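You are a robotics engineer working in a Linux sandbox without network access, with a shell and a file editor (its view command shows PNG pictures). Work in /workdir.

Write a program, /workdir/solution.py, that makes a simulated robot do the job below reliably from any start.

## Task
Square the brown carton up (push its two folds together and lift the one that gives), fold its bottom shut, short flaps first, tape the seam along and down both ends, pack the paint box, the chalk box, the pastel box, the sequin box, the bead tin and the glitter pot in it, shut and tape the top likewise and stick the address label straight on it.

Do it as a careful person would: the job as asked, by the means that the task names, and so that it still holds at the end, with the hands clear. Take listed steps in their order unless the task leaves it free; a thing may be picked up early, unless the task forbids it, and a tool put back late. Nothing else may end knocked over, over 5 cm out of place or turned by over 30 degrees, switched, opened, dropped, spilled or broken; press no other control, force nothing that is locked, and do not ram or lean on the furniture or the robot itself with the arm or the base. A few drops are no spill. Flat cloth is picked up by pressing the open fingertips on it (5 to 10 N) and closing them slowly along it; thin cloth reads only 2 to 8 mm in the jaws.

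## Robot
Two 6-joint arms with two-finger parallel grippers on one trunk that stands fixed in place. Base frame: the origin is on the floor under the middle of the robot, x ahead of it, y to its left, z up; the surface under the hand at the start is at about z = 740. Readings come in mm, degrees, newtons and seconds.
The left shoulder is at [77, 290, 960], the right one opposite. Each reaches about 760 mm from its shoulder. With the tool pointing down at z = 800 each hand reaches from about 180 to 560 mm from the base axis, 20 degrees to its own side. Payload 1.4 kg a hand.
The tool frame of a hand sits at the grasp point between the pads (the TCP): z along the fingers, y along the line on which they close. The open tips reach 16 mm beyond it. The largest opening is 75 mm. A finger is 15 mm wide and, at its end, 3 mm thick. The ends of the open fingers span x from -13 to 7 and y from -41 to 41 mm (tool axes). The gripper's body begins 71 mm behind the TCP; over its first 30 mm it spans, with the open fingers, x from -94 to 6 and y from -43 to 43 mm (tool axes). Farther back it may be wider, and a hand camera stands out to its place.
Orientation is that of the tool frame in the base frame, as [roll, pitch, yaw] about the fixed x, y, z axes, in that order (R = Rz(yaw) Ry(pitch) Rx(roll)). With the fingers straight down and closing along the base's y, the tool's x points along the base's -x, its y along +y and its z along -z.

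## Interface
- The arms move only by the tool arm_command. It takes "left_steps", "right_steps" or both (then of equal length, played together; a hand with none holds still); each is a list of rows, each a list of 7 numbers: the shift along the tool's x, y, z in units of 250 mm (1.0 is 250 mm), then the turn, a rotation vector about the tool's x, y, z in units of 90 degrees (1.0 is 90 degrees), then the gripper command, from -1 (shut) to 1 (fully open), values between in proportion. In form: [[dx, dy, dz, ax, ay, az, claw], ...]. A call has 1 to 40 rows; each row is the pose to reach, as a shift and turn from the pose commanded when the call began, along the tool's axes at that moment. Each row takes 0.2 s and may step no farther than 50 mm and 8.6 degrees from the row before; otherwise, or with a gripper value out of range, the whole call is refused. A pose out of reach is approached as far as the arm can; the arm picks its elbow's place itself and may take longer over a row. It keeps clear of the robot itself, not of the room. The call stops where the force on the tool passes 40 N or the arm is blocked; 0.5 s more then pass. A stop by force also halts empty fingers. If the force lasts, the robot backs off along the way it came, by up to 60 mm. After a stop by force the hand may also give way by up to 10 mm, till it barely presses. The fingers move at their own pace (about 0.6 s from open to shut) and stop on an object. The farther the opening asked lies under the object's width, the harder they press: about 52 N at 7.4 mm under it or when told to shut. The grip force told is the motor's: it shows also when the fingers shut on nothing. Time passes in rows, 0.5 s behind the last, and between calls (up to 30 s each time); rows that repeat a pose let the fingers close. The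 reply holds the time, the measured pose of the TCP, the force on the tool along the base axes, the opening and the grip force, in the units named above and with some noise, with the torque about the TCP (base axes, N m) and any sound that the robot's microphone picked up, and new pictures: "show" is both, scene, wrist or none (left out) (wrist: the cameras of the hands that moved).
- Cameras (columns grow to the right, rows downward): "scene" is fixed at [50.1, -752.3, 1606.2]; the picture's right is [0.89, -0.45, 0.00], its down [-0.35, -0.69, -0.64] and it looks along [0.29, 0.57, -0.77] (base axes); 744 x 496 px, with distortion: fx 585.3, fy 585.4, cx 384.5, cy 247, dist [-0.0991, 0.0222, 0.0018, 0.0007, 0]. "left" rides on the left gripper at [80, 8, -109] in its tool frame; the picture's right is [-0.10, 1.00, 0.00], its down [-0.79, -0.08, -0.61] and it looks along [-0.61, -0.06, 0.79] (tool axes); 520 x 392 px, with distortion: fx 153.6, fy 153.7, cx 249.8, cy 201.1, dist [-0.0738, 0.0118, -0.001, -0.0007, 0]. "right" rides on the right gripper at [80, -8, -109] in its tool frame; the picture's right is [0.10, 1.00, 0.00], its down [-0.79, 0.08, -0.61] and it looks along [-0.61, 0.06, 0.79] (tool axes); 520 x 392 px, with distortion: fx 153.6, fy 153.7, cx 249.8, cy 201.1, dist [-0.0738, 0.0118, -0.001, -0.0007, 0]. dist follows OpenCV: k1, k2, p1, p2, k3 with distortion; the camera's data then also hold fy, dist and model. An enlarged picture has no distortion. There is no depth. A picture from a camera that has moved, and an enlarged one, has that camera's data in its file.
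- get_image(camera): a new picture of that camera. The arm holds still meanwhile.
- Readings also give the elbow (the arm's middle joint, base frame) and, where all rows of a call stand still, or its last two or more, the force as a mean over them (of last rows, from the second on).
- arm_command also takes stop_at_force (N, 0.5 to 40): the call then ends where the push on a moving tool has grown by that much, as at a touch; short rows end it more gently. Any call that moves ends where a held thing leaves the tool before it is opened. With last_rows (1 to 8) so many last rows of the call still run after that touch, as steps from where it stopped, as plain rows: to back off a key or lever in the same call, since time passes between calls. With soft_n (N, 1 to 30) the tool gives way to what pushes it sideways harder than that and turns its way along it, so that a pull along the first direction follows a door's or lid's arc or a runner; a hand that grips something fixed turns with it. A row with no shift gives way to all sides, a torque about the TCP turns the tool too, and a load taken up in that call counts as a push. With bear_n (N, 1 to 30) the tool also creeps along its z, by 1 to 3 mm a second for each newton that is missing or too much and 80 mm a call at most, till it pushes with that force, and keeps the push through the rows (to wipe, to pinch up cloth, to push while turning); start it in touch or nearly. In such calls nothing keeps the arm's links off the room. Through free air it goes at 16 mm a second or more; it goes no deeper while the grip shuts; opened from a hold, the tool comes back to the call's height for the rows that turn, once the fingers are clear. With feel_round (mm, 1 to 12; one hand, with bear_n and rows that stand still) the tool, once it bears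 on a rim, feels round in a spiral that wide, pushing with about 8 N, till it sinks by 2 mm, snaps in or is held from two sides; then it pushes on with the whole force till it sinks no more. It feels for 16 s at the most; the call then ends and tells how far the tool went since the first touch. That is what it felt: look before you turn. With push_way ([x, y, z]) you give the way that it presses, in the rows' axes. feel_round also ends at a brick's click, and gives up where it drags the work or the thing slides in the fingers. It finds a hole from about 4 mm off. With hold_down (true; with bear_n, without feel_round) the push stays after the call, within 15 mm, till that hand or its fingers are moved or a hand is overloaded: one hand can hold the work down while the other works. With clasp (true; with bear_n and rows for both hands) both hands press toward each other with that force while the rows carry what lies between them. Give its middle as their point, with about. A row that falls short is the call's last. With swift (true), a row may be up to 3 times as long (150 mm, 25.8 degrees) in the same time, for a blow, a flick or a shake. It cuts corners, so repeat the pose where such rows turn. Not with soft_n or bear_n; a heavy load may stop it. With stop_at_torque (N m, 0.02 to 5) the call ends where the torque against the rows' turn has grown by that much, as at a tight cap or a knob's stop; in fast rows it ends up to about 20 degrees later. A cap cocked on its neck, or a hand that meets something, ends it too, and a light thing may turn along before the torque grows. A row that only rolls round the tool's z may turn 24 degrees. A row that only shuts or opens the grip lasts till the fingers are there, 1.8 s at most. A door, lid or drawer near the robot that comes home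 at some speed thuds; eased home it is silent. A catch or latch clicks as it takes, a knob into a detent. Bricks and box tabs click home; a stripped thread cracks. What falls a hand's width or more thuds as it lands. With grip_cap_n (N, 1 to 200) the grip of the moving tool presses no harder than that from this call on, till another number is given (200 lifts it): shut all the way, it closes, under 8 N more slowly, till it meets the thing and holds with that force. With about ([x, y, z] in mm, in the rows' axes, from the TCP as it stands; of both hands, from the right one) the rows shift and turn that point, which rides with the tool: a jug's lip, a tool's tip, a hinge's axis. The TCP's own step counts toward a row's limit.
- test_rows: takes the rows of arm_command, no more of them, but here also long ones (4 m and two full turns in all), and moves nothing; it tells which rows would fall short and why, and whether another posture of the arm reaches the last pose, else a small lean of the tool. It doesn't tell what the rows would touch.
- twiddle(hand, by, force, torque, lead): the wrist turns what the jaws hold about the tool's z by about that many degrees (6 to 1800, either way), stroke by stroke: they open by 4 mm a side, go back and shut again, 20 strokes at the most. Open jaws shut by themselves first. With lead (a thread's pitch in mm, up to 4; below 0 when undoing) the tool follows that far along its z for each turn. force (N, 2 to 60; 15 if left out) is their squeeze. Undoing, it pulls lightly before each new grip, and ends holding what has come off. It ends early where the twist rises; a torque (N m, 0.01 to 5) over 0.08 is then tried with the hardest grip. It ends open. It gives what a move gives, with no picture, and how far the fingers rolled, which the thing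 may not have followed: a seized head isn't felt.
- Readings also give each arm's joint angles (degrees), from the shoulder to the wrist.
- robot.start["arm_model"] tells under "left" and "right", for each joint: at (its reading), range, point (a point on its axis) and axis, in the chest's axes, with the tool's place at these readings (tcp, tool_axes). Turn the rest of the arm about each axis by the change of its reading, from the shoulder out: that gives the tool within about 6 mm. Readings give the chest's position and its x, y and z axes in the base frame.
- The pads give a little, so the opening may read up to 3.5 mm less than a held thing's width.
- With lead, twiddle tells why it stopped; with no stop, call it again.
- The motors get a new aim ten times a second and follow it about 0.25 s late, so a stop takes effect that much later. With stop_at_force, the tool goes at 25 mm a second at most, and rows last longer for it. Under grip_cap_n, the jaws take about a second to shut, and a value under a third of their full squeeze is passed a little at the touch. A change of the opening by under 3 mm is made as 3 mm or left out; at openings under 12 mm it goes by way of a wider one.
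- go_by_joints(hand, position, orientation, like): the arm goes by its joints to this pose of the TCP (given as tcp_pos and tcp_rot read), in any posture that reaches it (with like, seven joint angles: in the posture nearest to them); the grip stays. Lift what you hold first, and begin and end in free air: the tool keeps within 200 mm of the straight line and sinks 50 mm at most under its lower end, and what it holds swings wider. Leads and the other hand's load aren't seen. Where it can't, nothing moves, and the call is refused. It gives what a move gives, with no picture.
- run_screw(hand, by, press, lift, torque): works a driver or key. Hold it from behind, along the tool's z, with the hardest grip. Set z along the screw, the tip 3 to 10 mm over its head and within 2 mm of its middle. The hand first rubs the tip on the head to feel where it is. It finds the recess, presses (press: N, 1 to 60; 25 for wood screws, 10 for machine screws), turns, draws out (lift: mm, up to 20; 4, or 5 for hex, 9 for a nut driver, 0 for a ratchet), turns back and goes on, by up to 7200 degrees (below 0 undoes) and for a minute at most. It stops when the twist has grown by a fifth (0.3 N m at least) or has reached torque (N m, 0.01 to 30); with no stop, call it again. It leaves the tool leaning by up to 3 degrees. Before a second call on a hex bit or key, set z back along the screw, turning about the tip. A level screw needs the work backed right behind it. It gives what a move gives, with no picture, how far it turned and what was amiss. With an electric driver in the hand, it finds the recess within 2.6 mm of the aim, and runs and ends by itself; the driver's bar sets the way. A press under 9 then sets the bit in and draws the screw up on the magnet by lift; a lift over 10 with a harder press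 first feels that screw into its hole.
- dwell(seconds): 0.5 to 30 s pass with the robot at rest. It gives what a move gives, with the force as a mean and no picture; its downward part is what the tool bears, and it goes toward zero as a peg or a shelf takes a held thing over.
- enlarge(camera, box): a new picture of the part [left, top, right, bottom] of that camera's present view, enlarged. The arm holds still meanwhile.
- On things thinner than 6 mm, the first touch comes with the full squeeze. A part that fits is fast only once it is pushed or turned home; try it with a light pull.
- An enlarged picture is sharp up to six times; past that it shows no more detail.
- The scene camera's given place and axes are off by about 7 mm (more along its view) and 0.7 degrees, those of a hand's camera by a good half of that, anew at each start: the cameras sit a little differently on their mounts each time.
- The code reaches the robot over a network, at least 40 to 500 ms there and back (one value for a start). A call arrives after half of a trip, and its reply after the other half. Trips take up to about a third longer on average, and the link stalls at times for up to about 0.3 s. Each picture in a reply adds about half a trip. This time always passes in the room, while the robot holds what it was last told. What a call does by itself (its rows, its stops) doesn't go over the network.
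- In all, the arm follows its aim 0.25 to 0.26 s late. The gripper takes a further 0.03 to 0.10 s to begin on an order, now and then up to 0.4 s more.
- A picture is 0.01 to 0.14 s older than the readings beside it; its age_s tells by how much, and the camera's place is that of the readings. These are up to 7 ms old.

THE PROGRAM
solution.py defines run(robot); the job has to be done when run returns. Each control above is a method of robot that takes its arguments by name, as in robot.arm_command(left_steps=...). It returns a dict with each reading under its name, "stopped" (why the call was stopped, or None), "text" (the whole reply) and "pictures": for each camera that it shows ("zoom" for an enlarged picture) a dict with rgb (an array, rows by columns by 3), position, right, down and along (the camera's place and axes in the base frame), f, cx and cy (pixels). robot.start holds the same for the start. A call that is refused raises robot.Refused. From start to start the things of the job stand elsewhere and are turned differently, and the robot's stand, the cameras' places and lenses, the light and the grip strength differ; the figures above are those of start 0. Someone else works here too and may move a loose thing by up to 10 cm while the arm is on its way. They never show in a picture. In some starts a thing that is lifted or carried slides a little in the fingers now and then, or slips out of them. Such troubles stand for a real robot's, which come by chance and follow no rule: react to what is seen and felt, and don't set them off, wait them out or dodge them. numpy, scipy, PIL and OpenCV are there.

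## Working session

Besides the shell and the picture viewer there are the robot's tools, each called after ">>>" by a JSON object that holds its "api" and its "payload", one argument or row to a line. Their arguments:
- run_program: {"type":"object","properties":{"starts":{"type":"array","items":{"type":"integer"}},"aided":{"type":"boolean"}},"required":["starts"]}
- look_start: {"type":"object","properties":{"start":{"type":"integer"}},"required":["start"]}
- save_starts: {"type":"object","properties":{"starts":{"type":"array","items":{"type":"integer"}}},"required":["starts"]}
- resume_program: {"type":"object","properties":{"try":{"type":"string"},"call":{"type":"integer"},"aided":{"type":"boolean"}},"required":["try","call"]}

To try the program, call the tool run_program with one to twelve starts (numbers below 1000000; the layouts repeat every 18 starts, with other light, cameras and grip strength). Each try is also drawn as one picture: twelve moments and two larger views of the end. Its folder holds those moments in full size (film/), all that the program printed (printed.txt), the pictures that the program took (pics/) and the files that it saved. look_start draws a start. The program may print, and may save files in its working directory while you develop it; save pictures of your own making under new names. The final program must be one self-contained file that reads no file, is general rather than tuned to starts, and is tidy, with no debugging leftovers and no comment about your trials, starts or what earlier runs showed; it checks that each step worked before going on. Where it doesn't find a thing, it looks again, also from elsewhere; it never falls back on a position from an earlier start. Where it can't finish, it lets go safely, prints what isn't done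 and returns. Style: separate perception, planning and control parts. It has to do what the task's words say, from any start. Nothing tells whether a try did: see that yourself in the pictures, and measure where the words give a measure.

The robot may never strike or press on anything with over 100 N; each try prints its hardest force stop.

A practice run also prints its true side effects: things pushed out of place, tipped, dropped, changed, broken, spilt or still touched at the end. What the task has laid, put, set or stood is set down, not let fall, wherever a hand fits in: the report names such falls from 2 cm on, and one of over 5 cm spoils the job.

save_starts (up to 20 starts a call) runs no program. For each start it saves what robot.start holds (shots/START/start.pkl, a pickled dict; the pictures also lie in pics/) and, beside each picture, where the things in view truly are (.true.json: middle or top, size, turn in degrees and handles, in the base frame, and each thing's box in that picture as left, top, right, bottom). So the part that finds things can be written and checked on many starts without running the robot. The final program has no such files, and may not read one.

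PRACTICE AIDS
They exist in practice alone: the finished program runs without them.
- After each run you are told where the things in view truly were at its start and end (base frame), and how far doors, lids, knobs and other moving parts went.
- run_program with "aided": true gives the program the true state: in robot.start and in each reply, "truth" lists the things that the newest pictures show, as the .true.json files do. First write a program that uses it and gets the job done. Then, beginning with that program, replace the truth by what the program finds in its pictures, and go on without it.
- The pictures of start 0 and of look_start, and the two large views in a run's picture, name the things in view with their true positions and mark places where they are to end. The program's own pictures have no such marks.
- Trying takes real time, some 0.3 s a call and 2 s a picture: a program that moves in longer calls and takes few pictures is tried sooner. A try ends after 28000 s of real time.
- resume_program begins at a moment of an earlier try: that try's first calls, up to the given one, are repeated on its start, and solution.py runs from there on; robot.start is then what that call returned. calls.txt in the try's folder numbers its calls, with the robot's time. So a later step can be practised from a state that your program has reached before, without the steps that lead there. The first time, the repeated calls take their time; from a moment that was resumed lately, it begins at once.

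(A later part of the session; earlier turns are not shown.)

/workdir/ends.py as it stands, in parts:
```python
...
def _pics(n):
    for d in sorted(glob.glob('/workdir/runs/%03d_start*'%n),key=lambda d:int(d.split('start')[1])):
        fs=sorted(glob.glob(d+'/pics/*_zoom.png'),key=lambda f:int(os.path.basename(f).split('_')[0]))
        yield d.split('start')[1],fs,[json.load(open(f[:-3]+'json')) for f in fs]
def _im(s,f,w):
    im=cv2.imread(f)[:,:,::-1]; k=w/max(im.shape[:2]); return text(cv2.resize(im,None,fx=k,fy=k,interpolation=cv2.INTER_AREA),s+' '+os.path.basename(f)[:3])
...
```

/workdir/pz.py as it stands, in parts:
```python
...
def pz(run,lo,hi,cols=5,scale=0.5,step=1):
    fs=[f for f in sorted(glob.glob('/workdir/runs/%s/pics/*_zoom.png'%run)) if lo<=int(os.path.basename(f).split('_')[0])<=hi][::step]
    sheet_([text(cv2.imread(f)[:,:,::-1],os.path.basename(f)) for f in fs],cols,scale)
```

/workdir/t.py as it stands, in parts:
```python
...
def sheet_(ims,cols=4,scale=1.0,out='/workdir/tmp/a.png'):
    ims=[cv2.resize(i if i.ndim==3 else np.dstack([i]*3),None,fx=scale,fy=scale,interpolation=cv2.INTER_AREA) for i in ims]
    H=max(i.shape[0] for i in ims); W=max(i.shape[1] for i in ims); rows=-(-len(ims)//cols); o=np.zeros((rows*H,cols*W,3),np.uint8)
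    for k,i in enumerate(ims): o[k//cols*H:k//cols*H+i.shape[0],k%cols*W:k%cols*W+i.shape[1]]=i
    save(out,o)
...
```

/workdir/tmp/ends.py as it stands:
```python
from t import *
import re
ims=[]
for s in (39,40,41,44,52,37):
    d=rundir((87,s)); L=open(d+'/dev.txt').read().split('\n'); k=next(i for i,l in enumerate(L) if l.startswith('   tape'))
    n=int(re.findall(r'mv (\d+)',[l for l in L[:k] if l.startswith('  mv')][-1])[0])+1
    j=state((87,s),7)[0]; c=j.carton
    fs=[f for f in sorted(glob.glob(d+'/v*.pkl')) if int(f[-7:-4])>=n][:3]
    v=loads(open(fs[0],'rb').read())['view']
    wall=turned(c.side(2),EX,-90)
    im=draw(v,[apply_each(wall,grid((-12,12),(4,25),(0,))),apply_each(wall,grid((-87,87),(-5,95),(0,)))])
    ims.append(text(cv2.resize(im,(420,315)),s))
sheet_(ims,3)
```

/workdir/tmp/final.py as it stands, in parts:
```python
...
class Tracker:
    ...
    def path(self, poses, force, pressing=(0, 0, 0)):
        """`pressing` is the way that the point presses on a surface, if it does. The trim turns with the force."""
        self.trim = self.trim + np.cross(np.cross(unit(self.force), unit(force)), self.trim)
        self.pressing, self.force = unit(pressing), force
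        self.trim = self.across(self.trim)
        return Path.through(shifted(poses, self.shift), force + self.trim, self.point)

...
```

View /workdir/tmp/a.png

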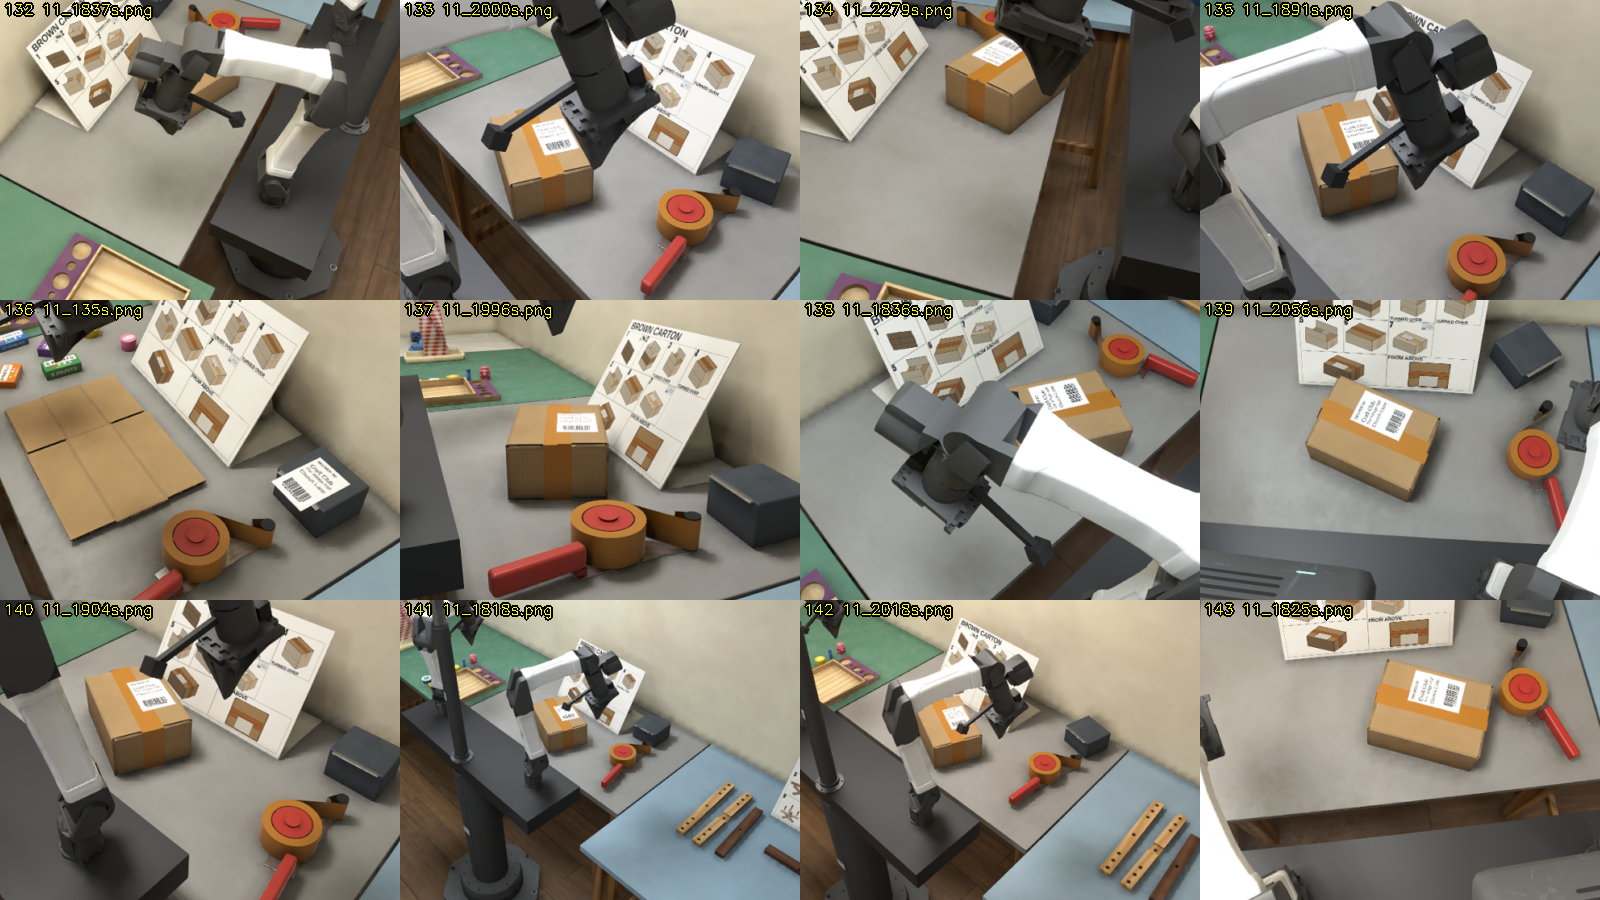

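View /workdir/tmp/b.png

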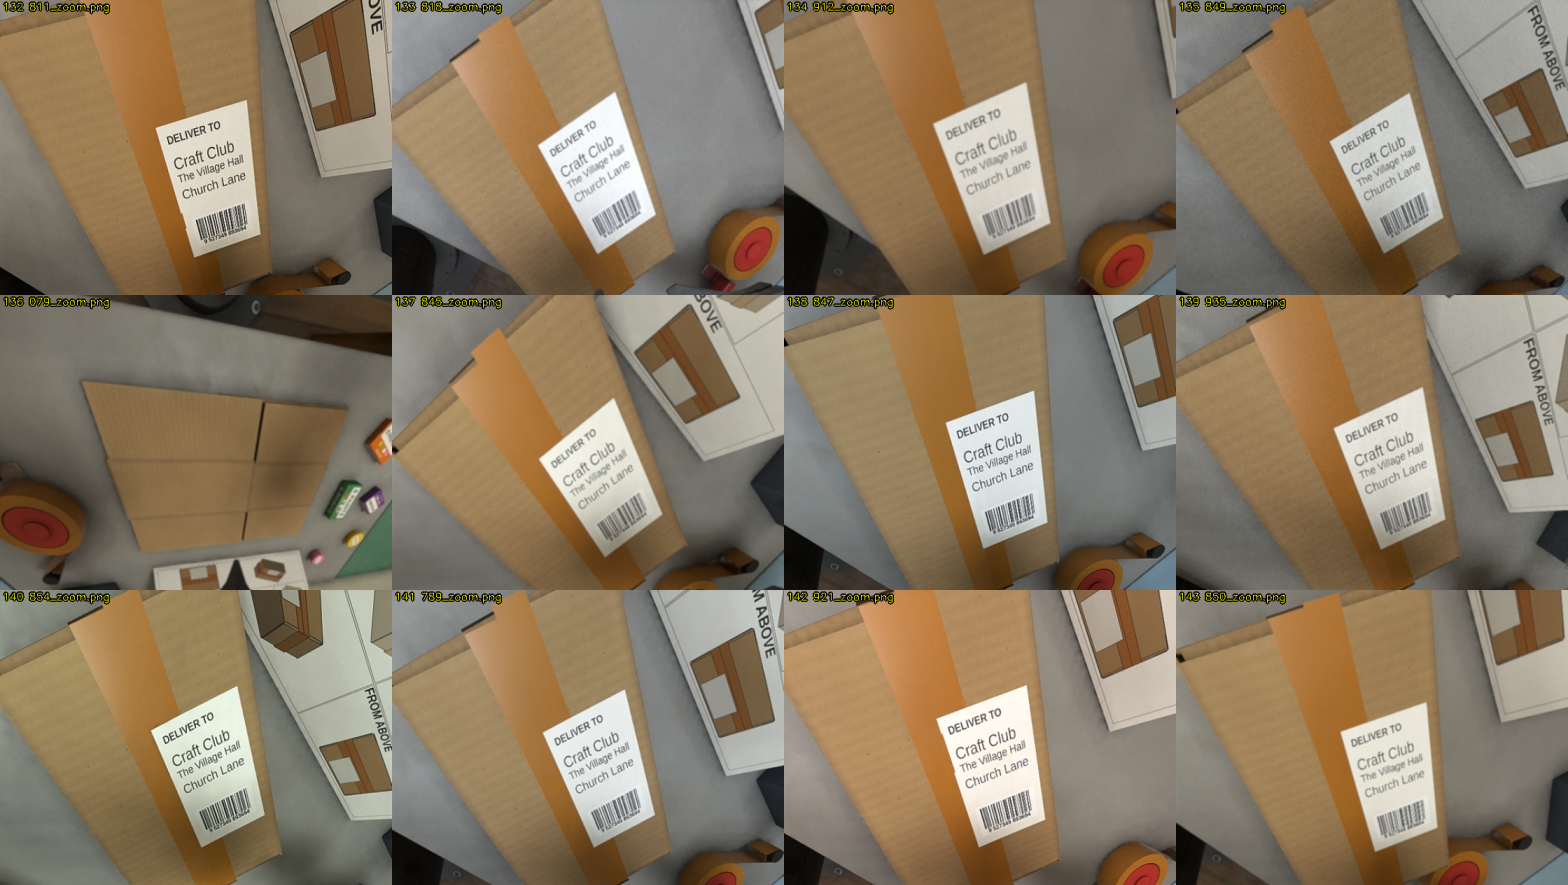

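View /workdir/tmp/c.png

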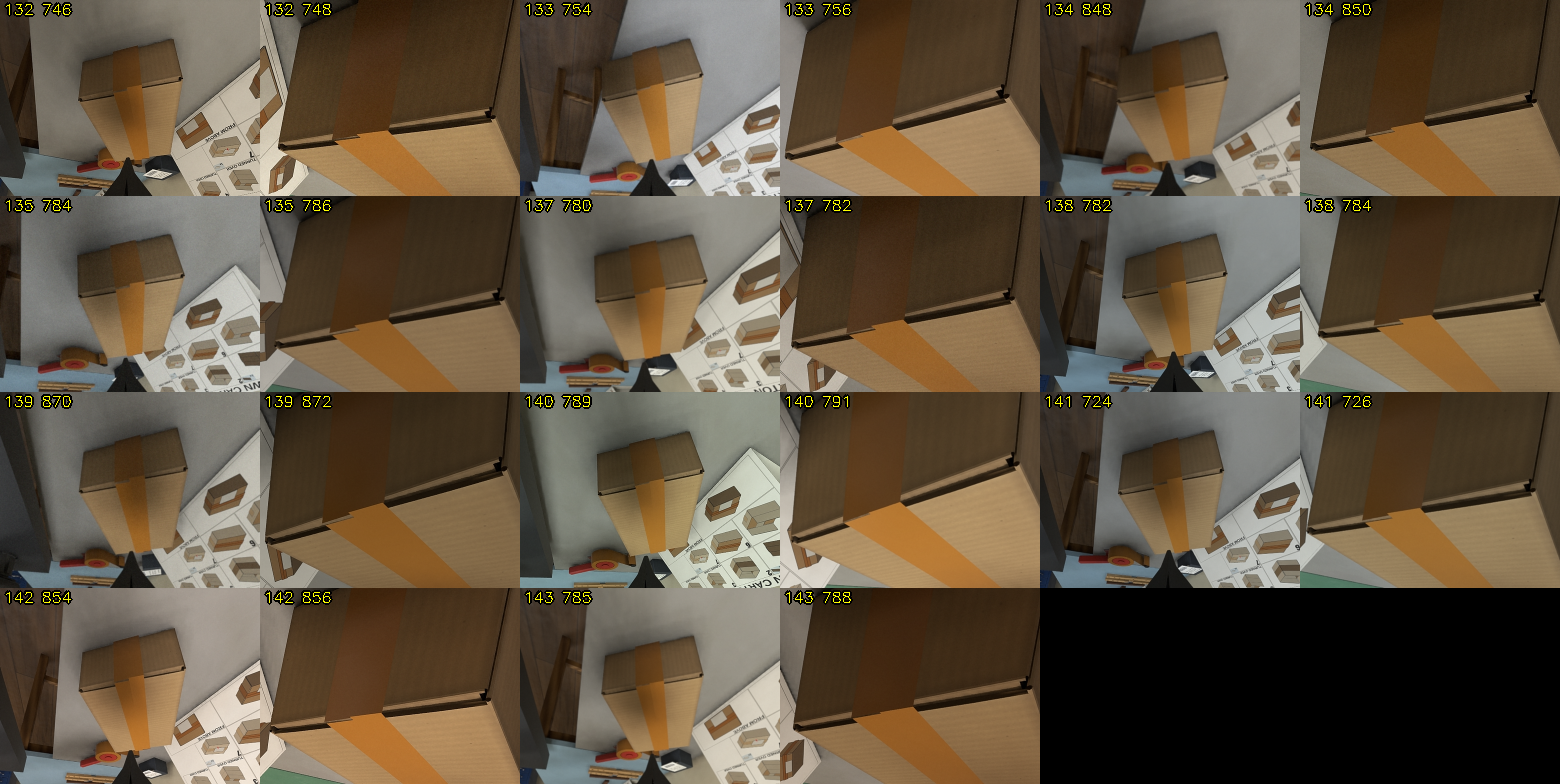

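```bash
cd /workdir; cat pz.py; cat ends.py | head -40; ./py - <<'E'
from pz import *
pz('099_start135',540,660)
E
```

```text
from t import *
def pz(run,lo,hi,cols=5,scale=0.5,step=1):
    fs=[f for f in sorted(glob.glob('/workdir/runs/%s/pics/*_zoom.png'%run)) if lo<=int(os.path.basename(f).split('_')[0])<=hi][::step]
    sheet_([text(cv2.imread(f)[:,:,::-1],os.path.basename(f)) for f in fs],cols,scale)
from t import *
def ends(n,cols=4):
    ims=[]
    for d in sorted(glob.glob('/workdir/runs/%03d_start*'%n),key=lambda d:int(d.split('start')[1])):
        f=sorted(glob.glob(d+'/film/*.png'))[-1]; im=cv2.imread(f)[:,:,::-1][90:390,160:560]
        ims.append(text(im,d.split('start')[1]+' '+os.path.basename(f)))
    sheet_(ims,cols,1.0)
def lasts(n,cols=4,scale=0.7):
    ims=[]
    for d in sorted(glob.glob('/workdir/runs/%03d_start*'%n),key=lambda d:int(d.split('start')[1])):
        f=sorted(glob.glob(d+'/pics/*_zoom.png'),key=lambda f:int(os.path.basename(f).split('_')[0]))[-1]
        im=cv2.imread(f)[:,:,::-1]; s=560/max(im.shape[:2]); ims.append(text(cv2.resize(im,None,fx=s,fy=s),d.split('start')[1]+' '+os.path.basename(f)))
    sheet_(ims,cols,scale,'/workdir/tmp/b.png')
def walls(n):
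    ims=[]
    for d in sorted(glob.glob('/workdir/runs/%03d_start*'%n),key=lambda d:int(d.split('start')[1])):
        fs=sorted(glob.glob(d+'/pics/*_zoom.png'),key=lambda f:int(os.path.basename(f).split('_')[0]))
        ps=[json.load(open(f[:-3]+'json')) for f in fs]
        for side in (1,-1):
            c=[f for f,p in zip(fs,ps) if p['along'][2]>-0.72 and p['along'][1]*side<-0.15 and p['position'][1]*side>100 and p['position'][2]<1120]
            if c:
                im=cv2.imread(c[-1])[:,:,::-1]; s=390/max(im.shape[:2]); ims.append(text(cv2.resize(im,None,fx=s,fy=s,interpolation=cv2.INTER_AREA),d.split('start')[1]+' '+os.path.basename(c[-1])))
    sheet_(ims,4,1.0)
def _pics(n):
    for d in sorted(glob.glob('/workdir/runs/%03d_start*'%n),key=lambda d:int(d.split('start')[1])):
        fs=sorted(glob.glob(d+'/pics/*_zoom.png'),key=lambda f:int(os.path.basename(f).split('_')[0]))
        yield d.split('start')[1],fs,[json.load(open(f[:-3]+'json')) for f in fs]
def _im(s,f,w):
    im=cv2.imread(f)[:,:,::-1]; k=w/max(im.shape[:2]); return text(cv2.resize(im,None,fx=k,fy=k,interpolation=cv2.INTER_AREA),s+' '+os.path.basename(f)[:3])
def walls(n,both=True,w=260,cols=6):
    ims=[]
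    for s,fs,ps in _pics(n):
        k=[i for i,p in enumerate(ps[:-1]) if p['along'][2]>-0.75 and p['along'][1]<-0.15 and p['position'][1]>100 and ps[i+1]['position'][2]<1000 and ps[i+1]['position'][1]<-120 and ps[i+1]['along'][1]>0]
        if k: ims+=[_im(s,fs[i],w) for i in (k[-1],k[-1]+1)[0 if both else 1:]]
    sheet_(ims,cols,1.0)
```

View /workdir/tmp/a.png

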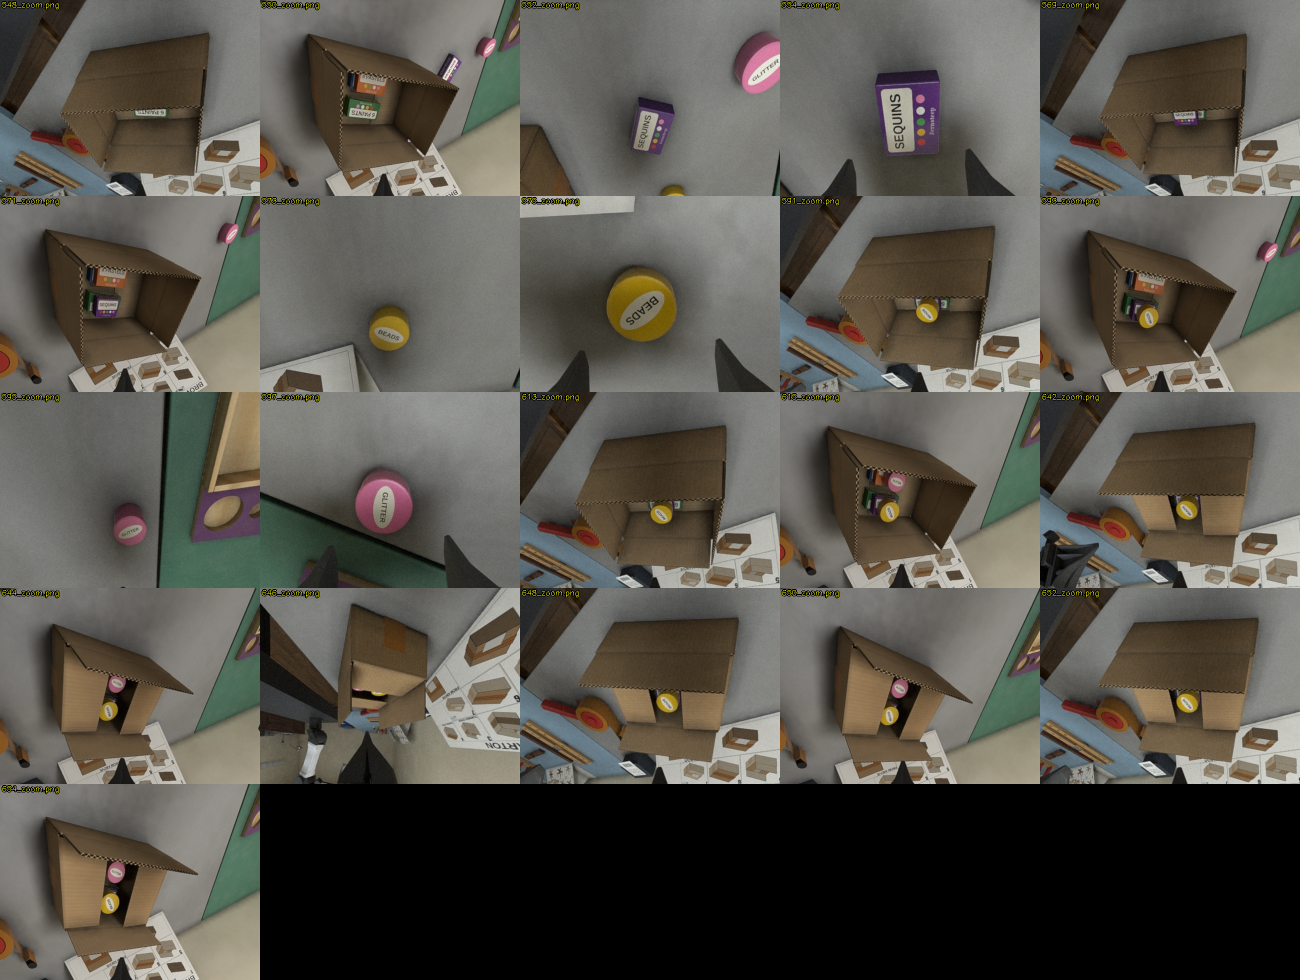

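```bash
cd /workdir; cat >> ends.py <<'E'
def contents(n,w=390):
    ims=[]
    for s,fs,ps in _pics(n):
        # last close look at a good by the left hand, then the look into the carton by the right one
        pink=[]
        for i,f in enumerate(fs):
            if not 400<int(os.path.basename(f).split('_')[0])<800 or ps[i]['position'][2]>1020 or ps[i]['position'][1]<60: continue
            h=cv2.cvtColor(cv2.imread(f),cv2.COLOR_BGR2HSV)
            if ((h[...,0]>155)&(h[...,0]<176)&(h[...,1]>80)&(h[...,2]>90)).mean()>0.008: pink.append(i)
        if pink: ims.append(_im(s,fs[pink[-1]+2],w))
    sheet_(ims,4,1.0)
E
./py -c "
from ends import *
contents(99)"
```

```text
(no output)
```

View /workdir/tmp/a.png

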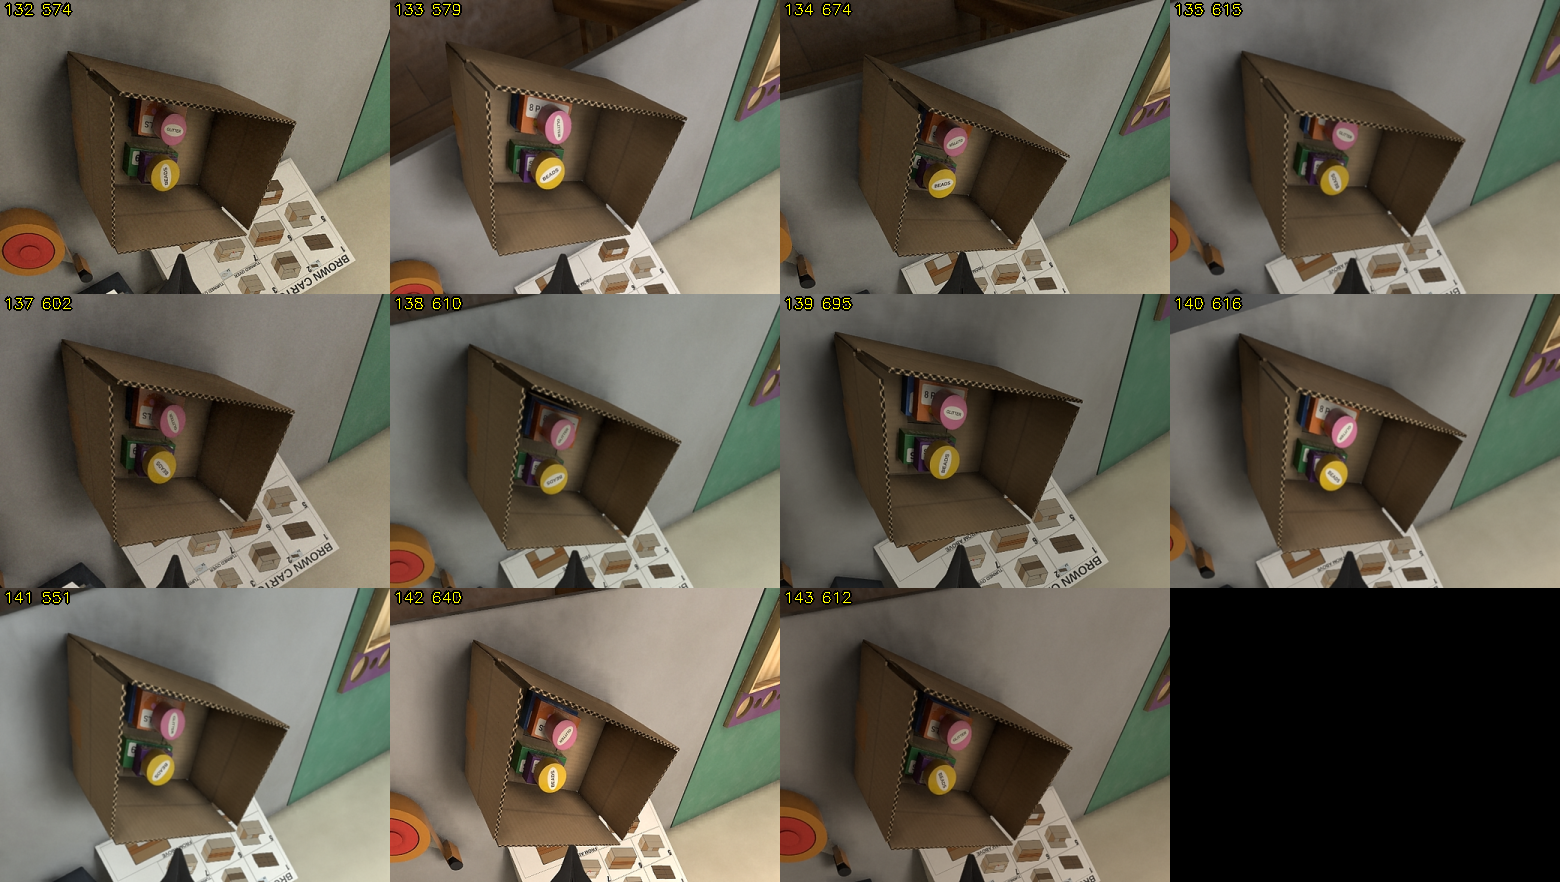

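>>> {"api": "run_program", "payload": {
  "starts": [144,145,146,147,148,149,150,151,152,153,154,155]
}}

```text
start 144: the program ran to its end; ended at 1879 s after 811 calls; force stops 0; side effects: none; picture: runs/101_start144/film.png
truly, at the start (base frame, mm): brown carton middle [262.0, -102.0, 742.0], turned -89.0 degrees; paint box middle [388.0, 121.0, 754.0], turned -3.0 degrees; brown carton inside top [218.0, -103.0, 828.0], turned -89.0 degrees; chalk box middle [224.0, 132.0, 751.0], turned 129.0 degrees; pastel box middle [233.0, 252.0, 750.0], turned 140.0 degrees; sequin box middle [472.0, 220.0, 752.0], turned -160.0 degrees; bead tin middle [609.0, 114.0, 752.0], turned 107.0 degrees; glitter pot middle [499.0, 135.0, 756.0], turned 63.0 degrees; address label middle [602.0, -460.0, 815.0], turned -83.0 degrees; wooden gift tray middle [250.0, 480.0, 755.0], turned -90.0 degrees; brown carton left top flap middle [351.0, -65.0, 749.0], turned to 0.0 degrees (shut 90.0, open 0.0); brown carton left wall middle [261.0, -67.0, 749.0], turned to 2.0 degrees (shut 90.0, open 0.0); brown carton front top flap middle [356.0, -100.0, 742.0], turned to 0.0 degrees (shut 90.0, open 0.0); brown carton left bottom flap middle [171.0, -69.0, 749.0], turned to 0.0 degrees (shut 90.0, open 0.0); brown carton front bottom flap middle [168.0, -105.0, 742.0], turned to 0.0 degrees (shut 90.0, open 0.0); brown carton back top flap middle [360.0, -270.0, 752.0], turned to 0.0 degrees (shut 90.0, open 0.0)
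truly, at the end (base frame, mm): brown carton middle [473.0, -89.0, 792.0], turned -112.0 degrees; paint box middle [420.0, -78.0, 760.0], turned -114.0 degrees; brown carton inside top [393.0, -57.0, 748.0], turned -112.0 degrees; chalk box middle [352.0, -48.0, 758.0], turned 65.0 degrees; pastel box middle [355.0, -43.0, 779.0], turned -115.0 degrees; address label middle [427.0, -73.0, 845.0], turned -21.0 degrees; red tape gun middle [345.0, -507.0, 769.0], turned 13.0 degrees; wooden gift tray middle [250.0, 480.0, 755.0], turned -90.0 degrees; brown carton right top flap middle [363.0, -130.0, 839.0], turned to 90.0 degrees (shut 90.0, open 0.0); brown carton right wall middle [347.0, -170.0, 792.0], turned to 89.5 degrees (shut 90.0, open 0.0); brown carton front top flap middle [433.0, -73.0, 843.0], turned to 90.3 degrees (shut 90.0, open 0.0); brown carton back top flap middle [352.0, -42.0, 843.0], turned to 89.9 degrees (shut 90.0, open 0.0); needle case middle [351.0, 658.0, 763.0], turned 90.0 degrees; round tape measure middle [294.0, 658.0, 752.0], turned 90.0 degrees; button pot middle [410.0, 658.0, 763.0], turned 90.0 degrees
truly, parts that move: brown carton left top flap turns from 90 (shut) to 0 (open) degrees: 0 at the start, 0 to 144 on the way, 90 at the end; brown carton left wall turns from 90 (shut) to 0 (open) degrees: 2 at the start, 2 to 102.8 on the way, 89.5 at the end; brown carton front top flap turns from 90 (shut) to 0 (open) degrees: 0 at the start, -0.8 to 90.3 on the way, 90.3 at the end; brown carton left bottom flap turns from 90 (shut) to 0 (open) degrees: 0 at the start, 0 to 142.9 on the way, 89.7 at the end; brown carton front bottom flap turns from 90 (shut) to 0 (open) degrees: 0 at the start, -0.1 to 90.3 on the way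, 90 at the end; brown carton back top flap turns from 90 (shut) to 0 (open) degrees: 0 at the start, -1.4 to 90.3 on the way, 89.9 at the end; brown carton back wall turns from 90 (shut) to 0 (open) degrees: 178 at the start, 45 to 178 on the way, 90.5 at the end; brown carton back bottom flap turns from 90 (shut) to 0 (open) degrees: 0 at the start, 0 to 90.3 on the way, 90 at the end
The carton is packed, taped and labelled.

start 145: the program ran to its end; ended at 2080 s after 818 calls; force stops 0; side effects: none; picture: runs/101_start145/film.png
truly, at the start (base frame, mm): brown carton middle [397.0, -84.0, 742.0], turned -95.0 degrees; paint box middle [375.0, 103.0, 754.0], turned 100.0 degrees; brown carton inside top [352.0, -80.0, 829.0], turned -95.0 degrees; chalk box middle [485.0, 208.0, 751.0], turned 10.0 degrees; pastel box middle [291.0, 223.0, 750.0], turned 163.0 degrees; sequin box middle [646.0, 139.0, 752.0], turned 13.0 degrees; bead tin middle [484.0, 107.0, 752.0], turned -22.0 degrees; glitter pot middle [263.0, 132.0, 756.0], turned 42.0 degrees; address label middle [643.0, -438.0, 815.0], turned -98.0 degrees; wooden gift tray middle [299.0, 480.0, 755.0], turned -90.0 degrees; brown carton front bottom flap middle [303.0, -76.0, 742.0], turned to 0.0 degrees (shut 90.0, open 0.0); brown carton left bottom flap middle [310.0, -42.0, 749.0], turned to 0.0 degrees (shut 90.0, open 0.0); brown carton left wall middle [400.0, -49.0, 749.0], turned to 2.0 degrees (shut 90.0, open 0.0); brown carton back bottom flap middle [289.0, -246.0, 752.0], turned to 0.0 degrees (shut 90.0, open 0.0); round tape measure middle [344.0, 658.0, 752.0], turned 90.0 degrees; needle case middle [401.0, 658.0, 763.0], turned 90.0 degrees
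truly, at the end (base frame, mm): brown carton middle [498.0, -92.0, 792.0], turned -115.0 degrees; paint box middle [449.0, -72.0, 761.0], turned 63.0 degrees; brown carton inside top [420.0, -56.0, 748.0], turned -115.0 degrees; chalk box middle [384.0, -44.0, 758.0], turned 63.0 degrees; pastel box middle [386.0, -42.0, 779.0], turned -117.0 degrees; sequin box middle [451.0, -72.0, 787.0], turned -115.0 degrees; bead tin middle [451.0, -73.0, 811.0], turned 142.0 degrees; glitter pot middle [389.0, -42.0, 805.0], turned 106.0 degrees; address label middle [451.0, -77.0, 845.0], turned -24.0 degrees; red tape gun middle [390.0, -455.0, 769.0], turned 21.0 degrees; wooden gift tray middle [299.0, 480.0, 755.0], turned -90.0 degrees; brown carton right top flap middle [384.0, -130.0, 839.0], turned to 90.0 degrees (shut 90.0, open 0.0); brown carton right wall middle [367.0, -169.0, 792.0], turned to 88.0 degrees (shut 90.0, open 0.0); round tape measure middle [344.0, 658.0, 752.0], turned 90.0 degrees; brown carton back top flap middle [378.0, -43.0, 843.0], turned to 89.8 degrees (shut 90.0, open 0.0); brown carton front top flap middle [459.0, -74.0, 843.0], turned to 90.3 degrees (shut 90.0, open 0.0)
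truly, parts that move: brown carton front bottom flap turns from 90 (shut) to 0 (open) degrees: 0 at the start, 0 to 90.3 on the way, 90 at the end; brown carton left bottom flap turns from 90 (shut) to 0 (open) degrees: 0 at the start, 0 to 145 on the way, 89.7 at the end; brown carton left wall turns from 90 (shut) to 0 (open) degrees: 2 at the start, 2 to 105.4 on the way, 88 at the end; brown carton back bottom flap turns from 90 (shut) to 0 (open) degrees: 0 at the start, -0.6 to 90.3 on the way, 90 at the end; brown carton back wall turns from 90 (shut) to 0 (open) degrees: 178 at the start, 45 to 178 on the way, 92 at the end; brown carton right bottom flap turns from 90 (shut) to 0 (open) degrees: -0 at the start, -0 to 145.3 on the way, 89.7 at the end; brown carton left top flap turns from 90 (shut) to 0 (open) degrees: 0 at the start, 0 to 146.8 on the way, 90 at the end; brown carton back top flap turns from 90 (shut) to 0 (open) degrees: 0 at the start, 0 to 90.3 on the way, 89.8 at the end
The carton is packed, taped and labelled.

start 146: the program ran to its end; ended at 1752 s after 744 calls; force stops 0; side effects: none; picture: runs/101_start146/film.png
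truly, at the start (base frame, mm): paint box middle [491.0, 204.0, 754.0], turned 76.0 degrees; brown carton inside top [339.0, 10.0, 828.0], turned -107.0 degrees; chalk box middle [339.0, 202.0, 751.0], turned -43.0 degrees; pastel box middle [363.0, 325.0, 750.0], turned -98.0 degrees; sequin box middle [547.0, 358.0, 752.0], turned -8.0 degrees; bead tin middle [655.0, 336.0, 752.0], turned -130.0 degrees; glitter pot middle [263.0, 344.0, 756.0], turned 101.0 degrees; address label middle [668.0, -367.0, 815.0], turned -80.0 degrees; brown carton front bottom flap middle [292.0, 24.0, 742.0], turned to 0.0 degrees (shut 90.0, open 0.0); brown carton back bottom flap middle [243.0, -139.0, 752.0], turned to 0.0 degrees (shut 90.0, open 0.0); brown carton left bottom flap middle [306.0, 57.0, 749.0], turned to 0.0 degrees (shut 90.0, open 0.0); brown carton back wall middle [333.0, -166.0, 752.0], turned to 178.0 degrees (shut 90.0, open 0.0); brown carton left wall middle [392.0, 31.0, 749.0], turned to 2.0 degrees (shut 90.0, open 0.0); brown carton right wall middle [323.0, -200.0, 745.0], turned to 2.0 degrees (shut 90.0, open 0.0); brown carton front top flap middle [472.0, -30.0, 742.0], turned to 0.0 degrees (shut 90.0, open 0.0); brown carton left top flap middle [478.0, 5.0, 749.0], turned to 0.0 degrees (shut 90.0, open 0.0)
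truly, at the end (base frame, mm): brown carton middle [503.0, -80.0, 792.0], turned -113.0 degrees; paint box middle [450.0, -70.0, 760.0], turned -114.0 degrees; brown carton inside top [423.0, -47.0, 748.0], turned -113.0 degrees; chalk box middle [386.0, -39.0, 758.0], turned 65.0 degrees; pastel box middle [388.0, -37.0, 779.0], turned -113.0 degrees; sequin box middle [452.0, -63.0, 785.0], turned -111.0 degrees; bead tin middle [453.0, -60.0, 809.0], turned -67.0 degrees; glitter pot middle [392.0, -36.0, 805.0], turned 58.0 degrees; address label middle [455.0, -66.0, 845.0], turned -22.0 degrees; red tape gun middle [440.0, -418.0, 769.0], turned 4.0 degrees; brown carton right top flap middle [391.0, -121.0, 839.0], turned to 90.3 degrees (shut 90.0, open 0.0); brown carton right wall middle [375.0, -161.0, 792.0], turned to 88.1 degrees (shut 90.0, open 0.0); wooden gift tray middle [299.0, 580.0, 755.0], turned -90.0 degrees; brown carton back top flap middle [381.0, -35.0, 843.0], turned to 89.9 degrees (shut 90.0, open 0.0); brown carton front top flap middle [464.0, -63.0, 843.0], turned to 90.3 degrees (shut 90.0, open 0.0)
truly, parts that move: brown carton front bottom flap turns from 90 (shut) to 0 (open) degrees: 0 at the start, -1.8 to 90.3 on the way, 90 at the end; brown carton back bottom flap turns from 90 (shut) to 0 (open) degrees: 0 at the start, -1.7 to 90.3 on the way, 90 at the end; brown carton left bottom flap turns from 90 (shut) to 0 (open) degrees: 0 at the start, 0 to 146.3 on the way, 89.7 at the end; brown carton back wall turns from 90 (shut) to 0 (open) degrees: 178 at the start, 45 to 178 on the way, 91.9 at the end; brown carton left wall turns from 90 (shut) to 0 (open) degrees: 2 at the start, 2 to 106.8 on the way, 88.1 at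 the end; brown carton right wall turns from 90 (shut) to 0 (open) degrees: 2 at the start, 2 to 135 on the way, 88.1 at the end; brown carton front top flap turns from 90 (shut) to 0 (open) degrees: 0 at the start, -0.9 to 90.3 on the way, 90.3 at the end; brown carton left top flap turns from 90 (shut) to 0 (open) degrees: 0 at the start, 0 to 143.8 on the way, 90 at the end
The carton is packed, taped and labelled.

start 147: the program ran to its end; ended at 1908 s after 810 calls; force stops 0; side effects: none; picture: runs/101_start147/film.png
truly, at the start (base frame, mm): brown carton middle [392.0, 69.0, 742.0], turned -82.0 degrees; paint box middle [536.0, 272.0, 754.0], turned 88.0 degrees; brown carton inside top [348.0, 63.0, 828.0], turned -82.0 degrees; chalk box middle [374.0, 247.0, 751.0], turned -2.0 degrees; pastel box middle [426.0, 363.0, 750.0], turned -40.0 degrees; sequin box middle [385.0, 454.0, 752.0], turned -22.0 degrees; bead tin middle [543.0, 376.0, 752.0], turned -118.0 degrees; glitter pot middle [692.0, 392.0, 756.0], turned -40.0 degrees; address label middle [711.0, -350.0, 815.0], turned -59.0 degrees; brown carton front bottom flap middle [299.0, 56.0, 742.0], turned to 0.0 degrees (shut 90.0, open 0.0); brown carton left bottom flap middle [298.0, 91.0, 749.0], turned to 0.0 degrees (shut 90.0, open 0.0); brown carton back bottom flap middle [323.0, -113.0, 752.0], turned to 0.0 degrees (shut 90.0, open 0.0); brown carton left wall middle [387.0, 104.0, 749.0], turned to 2.0 degrees (shut 90.0, open 0.0); brown carton right bottom flap middle [332.0, -147.0, 745.0], turned to -0.0 degrees (shut 90.0, open 0.0); brown carton back wall middle [416.0, -99.0, 752.0], turned to 178.0 degrees (shut 90.0, open 0.0); brown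 carton right wall middle [421.0, -134.0, 745.0], turned to 2.0 degrees (shut 90.0, open 0.0)
truly, at the end (base frame, mm): brown carton middle [507.0, -76.0, 792.0], turned -114.0 degrees; paint box middle [457.0, -57.0, 761.0], turned -116.0 degrees; brown carton inside top [428.0, -41.0, 748.0], turned -114.0 degrees; chalk box middle [394.0, -28.0, 758.0], turned 64.0 degrees; pastel box middle [393.0, -29.0, 779.0], turned 63.0 degrees; sequin box middle [459.0, -57.0, 787.0], turned -115.0 degrees; bead tin middle [457.0, -59.0, 811.0], turned 6.0 degrees; glitter pot middle [396.0, -29.0, 805.0], turned 78.0 degrees; address label middle [461.0, -59.0, 845.0], turned -25.0 degrees; red tape gun middle [432.0, -377.0, 769.0], turned 9.0 degrees; brown carton right top flap middle [394.0, -114.0, 839.0], turned to 90.0 degrees (shut 90.0, open 0.0); brown carton right wall middle [377.0, -153.0, 792.0], turned to 88.6 degrees (shut 90.0, open 0.0); wooden gift tray middle [350.0, 630.0, 755.0], turned -90.0 degrees; brown carton back top flap middle [386.0, -26.0, 843.0], turned to 89.8 degrees (shut 90.0, open 0.0); brown carton front top flap middle [467.0, -58.0, 843.0], turned to 90.3 degrees (shut 90.0, open 0.0)
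truly, parts that move: brown carton front bottom flap turns from 90 (shut) to 0 (open) degrees: 0 at the start, 0 to 90.3 on the way, 90 at the end; brown carton left bottom flap turns from 90 (shut) to 0 (open) degrees: 0 at the start, 0 to 147.1 on the way, 89.7 at the end; brown carton back bottom flap turns from 90 (shut) to 0 (open) degrees: 0 at the start, 0 to 90.3 on the way, 90 at the end; brown carton left wall turns from 90 (shut) to 0 (open) degrees: 2 at the start, 2 to 104.2 on the way, 88.6 at the end; brown carton right bottom flap turns from 90 (shut) to 0 (open) degrees: -0 at the start, -0 to 144.8 on the way, 89.7 at the end; brown carton back wall turns from 90 (shut) to 0 (open) degrees: 178 at the start, 45 to 178 on the way, 91.4 at the end; brown carton right wall turns from 90 (shut) to 0 (open) degrees: 2 at the start, 2 to 135 on the way, 88.6 at the end; brown carton back top flap turns from 90 (shut) to 0 (open) degrees: 0 at the start, -0.1 to 90.3 on the way, 89.8 at the end
Trying to tape the bottom: a move was stopped: stopped in row 13 (right hand): the held thing left the tool; the commanded pose is now the measured one
The carton is packed, taped and labelled.

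start 148: the program ran to its end; ended at 1721 s after 764 calls; force stops 0; side effects: none; picture: runs/101_start148/film.png
truly, at the start (base frame, mm): paint box middle [465.0, 187.0, 754.0], turned 158.0 degrees; brown carton inside top [400.0, -45.0, 828.0], turned -110.0 degrees; chalk box middle [345.0, 187.0, 751.0], turned -102.0 degrees; pastel box middle [447.0, 299.0, 750.0], turned -51.0 degrees; sequin box middle [589.0, 113.0, 752.0], turned 129.0 degrees; bead tin middle [569.0, 216.0, 752.0], turned -116.0 degrees; glitter pot middle [677.0, 190.0, 756.0], turned 167.0 degrees; address label middle [681.0, -525.0, 815.0], turned -95.0 degrees; brown carton back bottom flap middle [294.0, -187.0, 752.0], turned to 0.0 degrees (shut 90.0, open 0.0); brown carton front bottom flap middle [353.0, -28.0, 742.0], turned to 0.0 degrees (shut 90.0, open 0.0); brown carton right bottom flap middle [285.0, -221.0, 745.0], turned to -0.0 degrees (shut 90.0, open 0.0); brown carton back wall middle [382.0, -220.0, 752.0], turned to 178.0 degrees (shut 90.0, open 0.0); brown carton left bottom flap middle [369.0, 4.0, 749.0], turned to 0.0 degrees (shut 90.0, open 0.0); brown carton right wall middle [369.0, -253.0, 745.0], turned to 2.0 degrees (shut 90.0, open 0.0); brown carton left wall middle [454.0, -28.0, 749.0], turned to 2.0 degrees (shut 90.0, open 0.0); brown carton back top flap middle [470.0, -253.0, 752.0], turned to 0.0 degrees (shut 90.0, open 0.0)
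truly, at the end (base frame, mm): brown carton middle [500.0, -91.0, 792.0], turned -113.0 degrees; paint box middle [447.0, -71.0, 761.0], turned 64.0 degrees; brown carton inside top [420.0, -57.0, 748.0], turned -113.0 degrees; chalk box middle [383.0, -44.0, 758.0], turned -117.0 degrees; pastel box middle [387.0, -42.0, 779.0], turned 62.0 degrees; sequin box middle [448.0, -72.0, 787.0], turned 66.0 degrees; bead tin middle [446.0, -74.0, 811.0], turned -114.0 degrees; glitter pot middle [387.0, -43.0, 805.0], turned 115.0 degrees; address label middle [455.0, -76.0, 845.0], turned -23.0 degrees; wooden gift tray middle [350.0, 480.0, 755.0], turned -90.0 degrees; brown carton right top flap middle [387.0, -131.0, 839.0], turned to 90.0 degrees (shut 90.0, open 0.0); red tape gun middle [438.0, -478.0, 769.0], turned 23.0 degrees; brown carton right wall middle [371.0, -171.0, 792.0], turned to 88.6 degrees (shut 90.0, open 0.0); brown carton back top flap middle [378.0, -43.0, 843.0], turned to 89.9 degrees (shut 90.0, open 0.0); ribbon roll middle [220.0, 658.0, 753.0], turned 90.0 degrees; brown carton front top flap middle [460.0, -74.0, 843.0], turned to 90.3 degrees (shut 90.0, open 0.0)
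truly, parts that move: brown carton back bottom flap turns from 90 (shut) to 0 (open) degrees: 0 at the start, 0 to 90.3 on the way, 90 at the end; brown carton front bottom flap turns from 90 (shut) to 0 (open) degrees: 0 at the start, -0.2 to 90.3 on the way, 90 at the end; brown carton right bottom flap turns from 90 (shut) to 0 (open) degrees: -0 at the start, -0 to 148.4 on the way, 89.7 at the end; brown carton back wall turns from 90 (shut) to 0 (open) degrees: 178 at the start, 45 to 178 on the way, 91.4 at the end; brown carton left bottom flap turns from 90 (shut) to 0 (open) degrees: 0 at the start, 0 to 146.7 on the way, 89.7 at the end; brown carton right wall turns from 90 (shut) to 0 (open) degrees: 2 at the start, 2 to 135 on the way, 88.6 at the end; brown carton left wall turns from 90 (shut) to 0 (open) degrees: 2 at the start, 2 to 106 on the way, 88.6 at the end; brown carton back top flap turns from 90 (shut) to 0 (open) degrees: 0 at the start, 0 to 90.3 on the way, 89.9 at the end
The carton is packed, taped and labelled.

start 149: the program ran to its end; ended at 1707 s after 745 calls; force stops 0; side effects: none; picture: runs/101_start149/film.png
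truly, at the start (base frame, mm): brown carton middle [363.0, 83.0, 742.0], turned -77.0 degrees; paint box middle [436.0, 311.0, 754.0], turned -36.0 degrees; brown carton inside top [320.0, 72.0, 828.0], turned -77.0 degrees; chalk box middle [295.0, 314.0, 751.0], turned -24.0 degrees; pastel box middle [286.0, 460.0, 750.0], turned 119.0 degrees; sequin box middle [571.0, 346.0, 752.0], turned 66.0 degrees; bead tin middle [640.0, 448.0, 752.0], turned 24.0 degrees; glitter pot middle [396.0, 424.0, 756.0], turned 9.0 degrees; address label middle [650.0, -284.0, 815.0], turned -123.0 degrees; brown carton front bottom flap middle [272.0, 61.0, 742.0], turned to 0.0 degrees (shut 90.0, open 0.0); brown carton left bottom flap middle [268.0, 96.0, 749.0], turned to 0.0 degrees (shut 90.0, open 0.0); brown carton back bottom flap middle [311.0, -104.0, 752.0], turned to 0.0 degrees (shut 90.0, open 0.0); brown carton left wall middle [355.0, 117.0, 749.0], turned to 2.0 degrees (shut 90.0, open 0.0); brown carton back wall middle [402.0, -83.0, 752.0], turned to 178.0 degrees (shut 90.0, open 0.0); brown carton front top flap middle [455.0, 104.0, 742.0], turned to 0.0 degrees (shut 90.0, open 0.0); brown carton left top flap middle [443.0, 138.0, 749.0], turned to 0.0 degrees (shut 90.0, open 0.0)
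truly, at the end (base frame, mm): brown carton middle [500.0, -16.0, 792.0], turned -113.0 degrees; paint box middle [446.0, -2.0, 761.0], turned -116.0 degrees; brown carton inside top [420.0, 18.0, 748.0], turned -113.0 degrees; chalk box middle [382.0, 32.0, 758.0], turned 64.0 degrees; pastel box middle [383.0, 26.0, 779.0], turned 64.0 degrees; sequin box middle [447.0, 1.0, 787.0], turned 66.0 degrees; bead tin middle [446.0, 1.0, 811.0], turned -86.0 degrees; glitter pot middle [383.0, 27.0, 805.0], turned -58.0 degrees; address label middle [452.0, -2.0, 845.0], turned -22.0 degrees; red tape gun middle [397.0, -306.0, 769.0], turned -2.0 degrees; brown carton right wall middle [372.0, -97.0, 792.0], turned to 88.2 degrees (shut 90.0, open 0.0); brown carton right top flap middle [387.0, -57.0, 839.0], turned to 90.0 degrees (shut 90.0, open 0.0); brown carton left top flap middle [451.0, 88.0, 839.0], turned to 90.0 degrees (shut 90.0, open 0.0); brown carton left wall middle [466.0, 128.0, 792.0], turned to 88.2 degrees (shut 90.0, open 0.0); wooden gift tray middle [299.0, 680.0, 755.0], turned -90.0 degrees; brown carton back top flap middle [378.0, 30.0, 843.0], turned to 89.9 degrees (shut 90.0, open 0.0)
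truly, parts that move: brown carton front bottom flap turns from 90 (shut) to 0 (open) degrees: 0 at the start, 0 to 90.3 on the way, 90 at the end; brown carton left bottom flap turns from 90 (shut) to 0 (open) degrees: 0 at the start, 0 to 143.2 on the way, 89.7 at the end; brown carton back bottom flap turns from 90 (shut) to 0 (open) degrees: 0 at the start, 0 to 90.3 on the way, 90 at the end; brown carton left wall turns from 90 (shut) to 0 (open) degrees: 2 at the start, 2 to 105.4 on the way, 88.2 at the end; brown carton back wall turns from 90 (shut) to 0 (open) degrees: 178 at the start, 45 to 178 on the way, 91.8 at the end; brown carton front top flap turns from 90 (shut) to 0 (open) degrees: 0 at the start, -0.3 to 90.3 on the way, 90.3 at the end; brown carton left top flap turns from 90 (shut) to 0 (open) degrees: 0 at the start, 0 to 142.4 on the way, 90 at the end; brown carton back top flap turns from 90 (shut) to 0 (open) degrees: 0 at the start, -0.7 to 90.3 on the way, 89.9 at the end
The carton is packed, taped and labelled.

start 150: the program ran to its end; ended at 1730 s after 748 calls; force stops 0; side effects: none; picture: runs/101_start150/film.png
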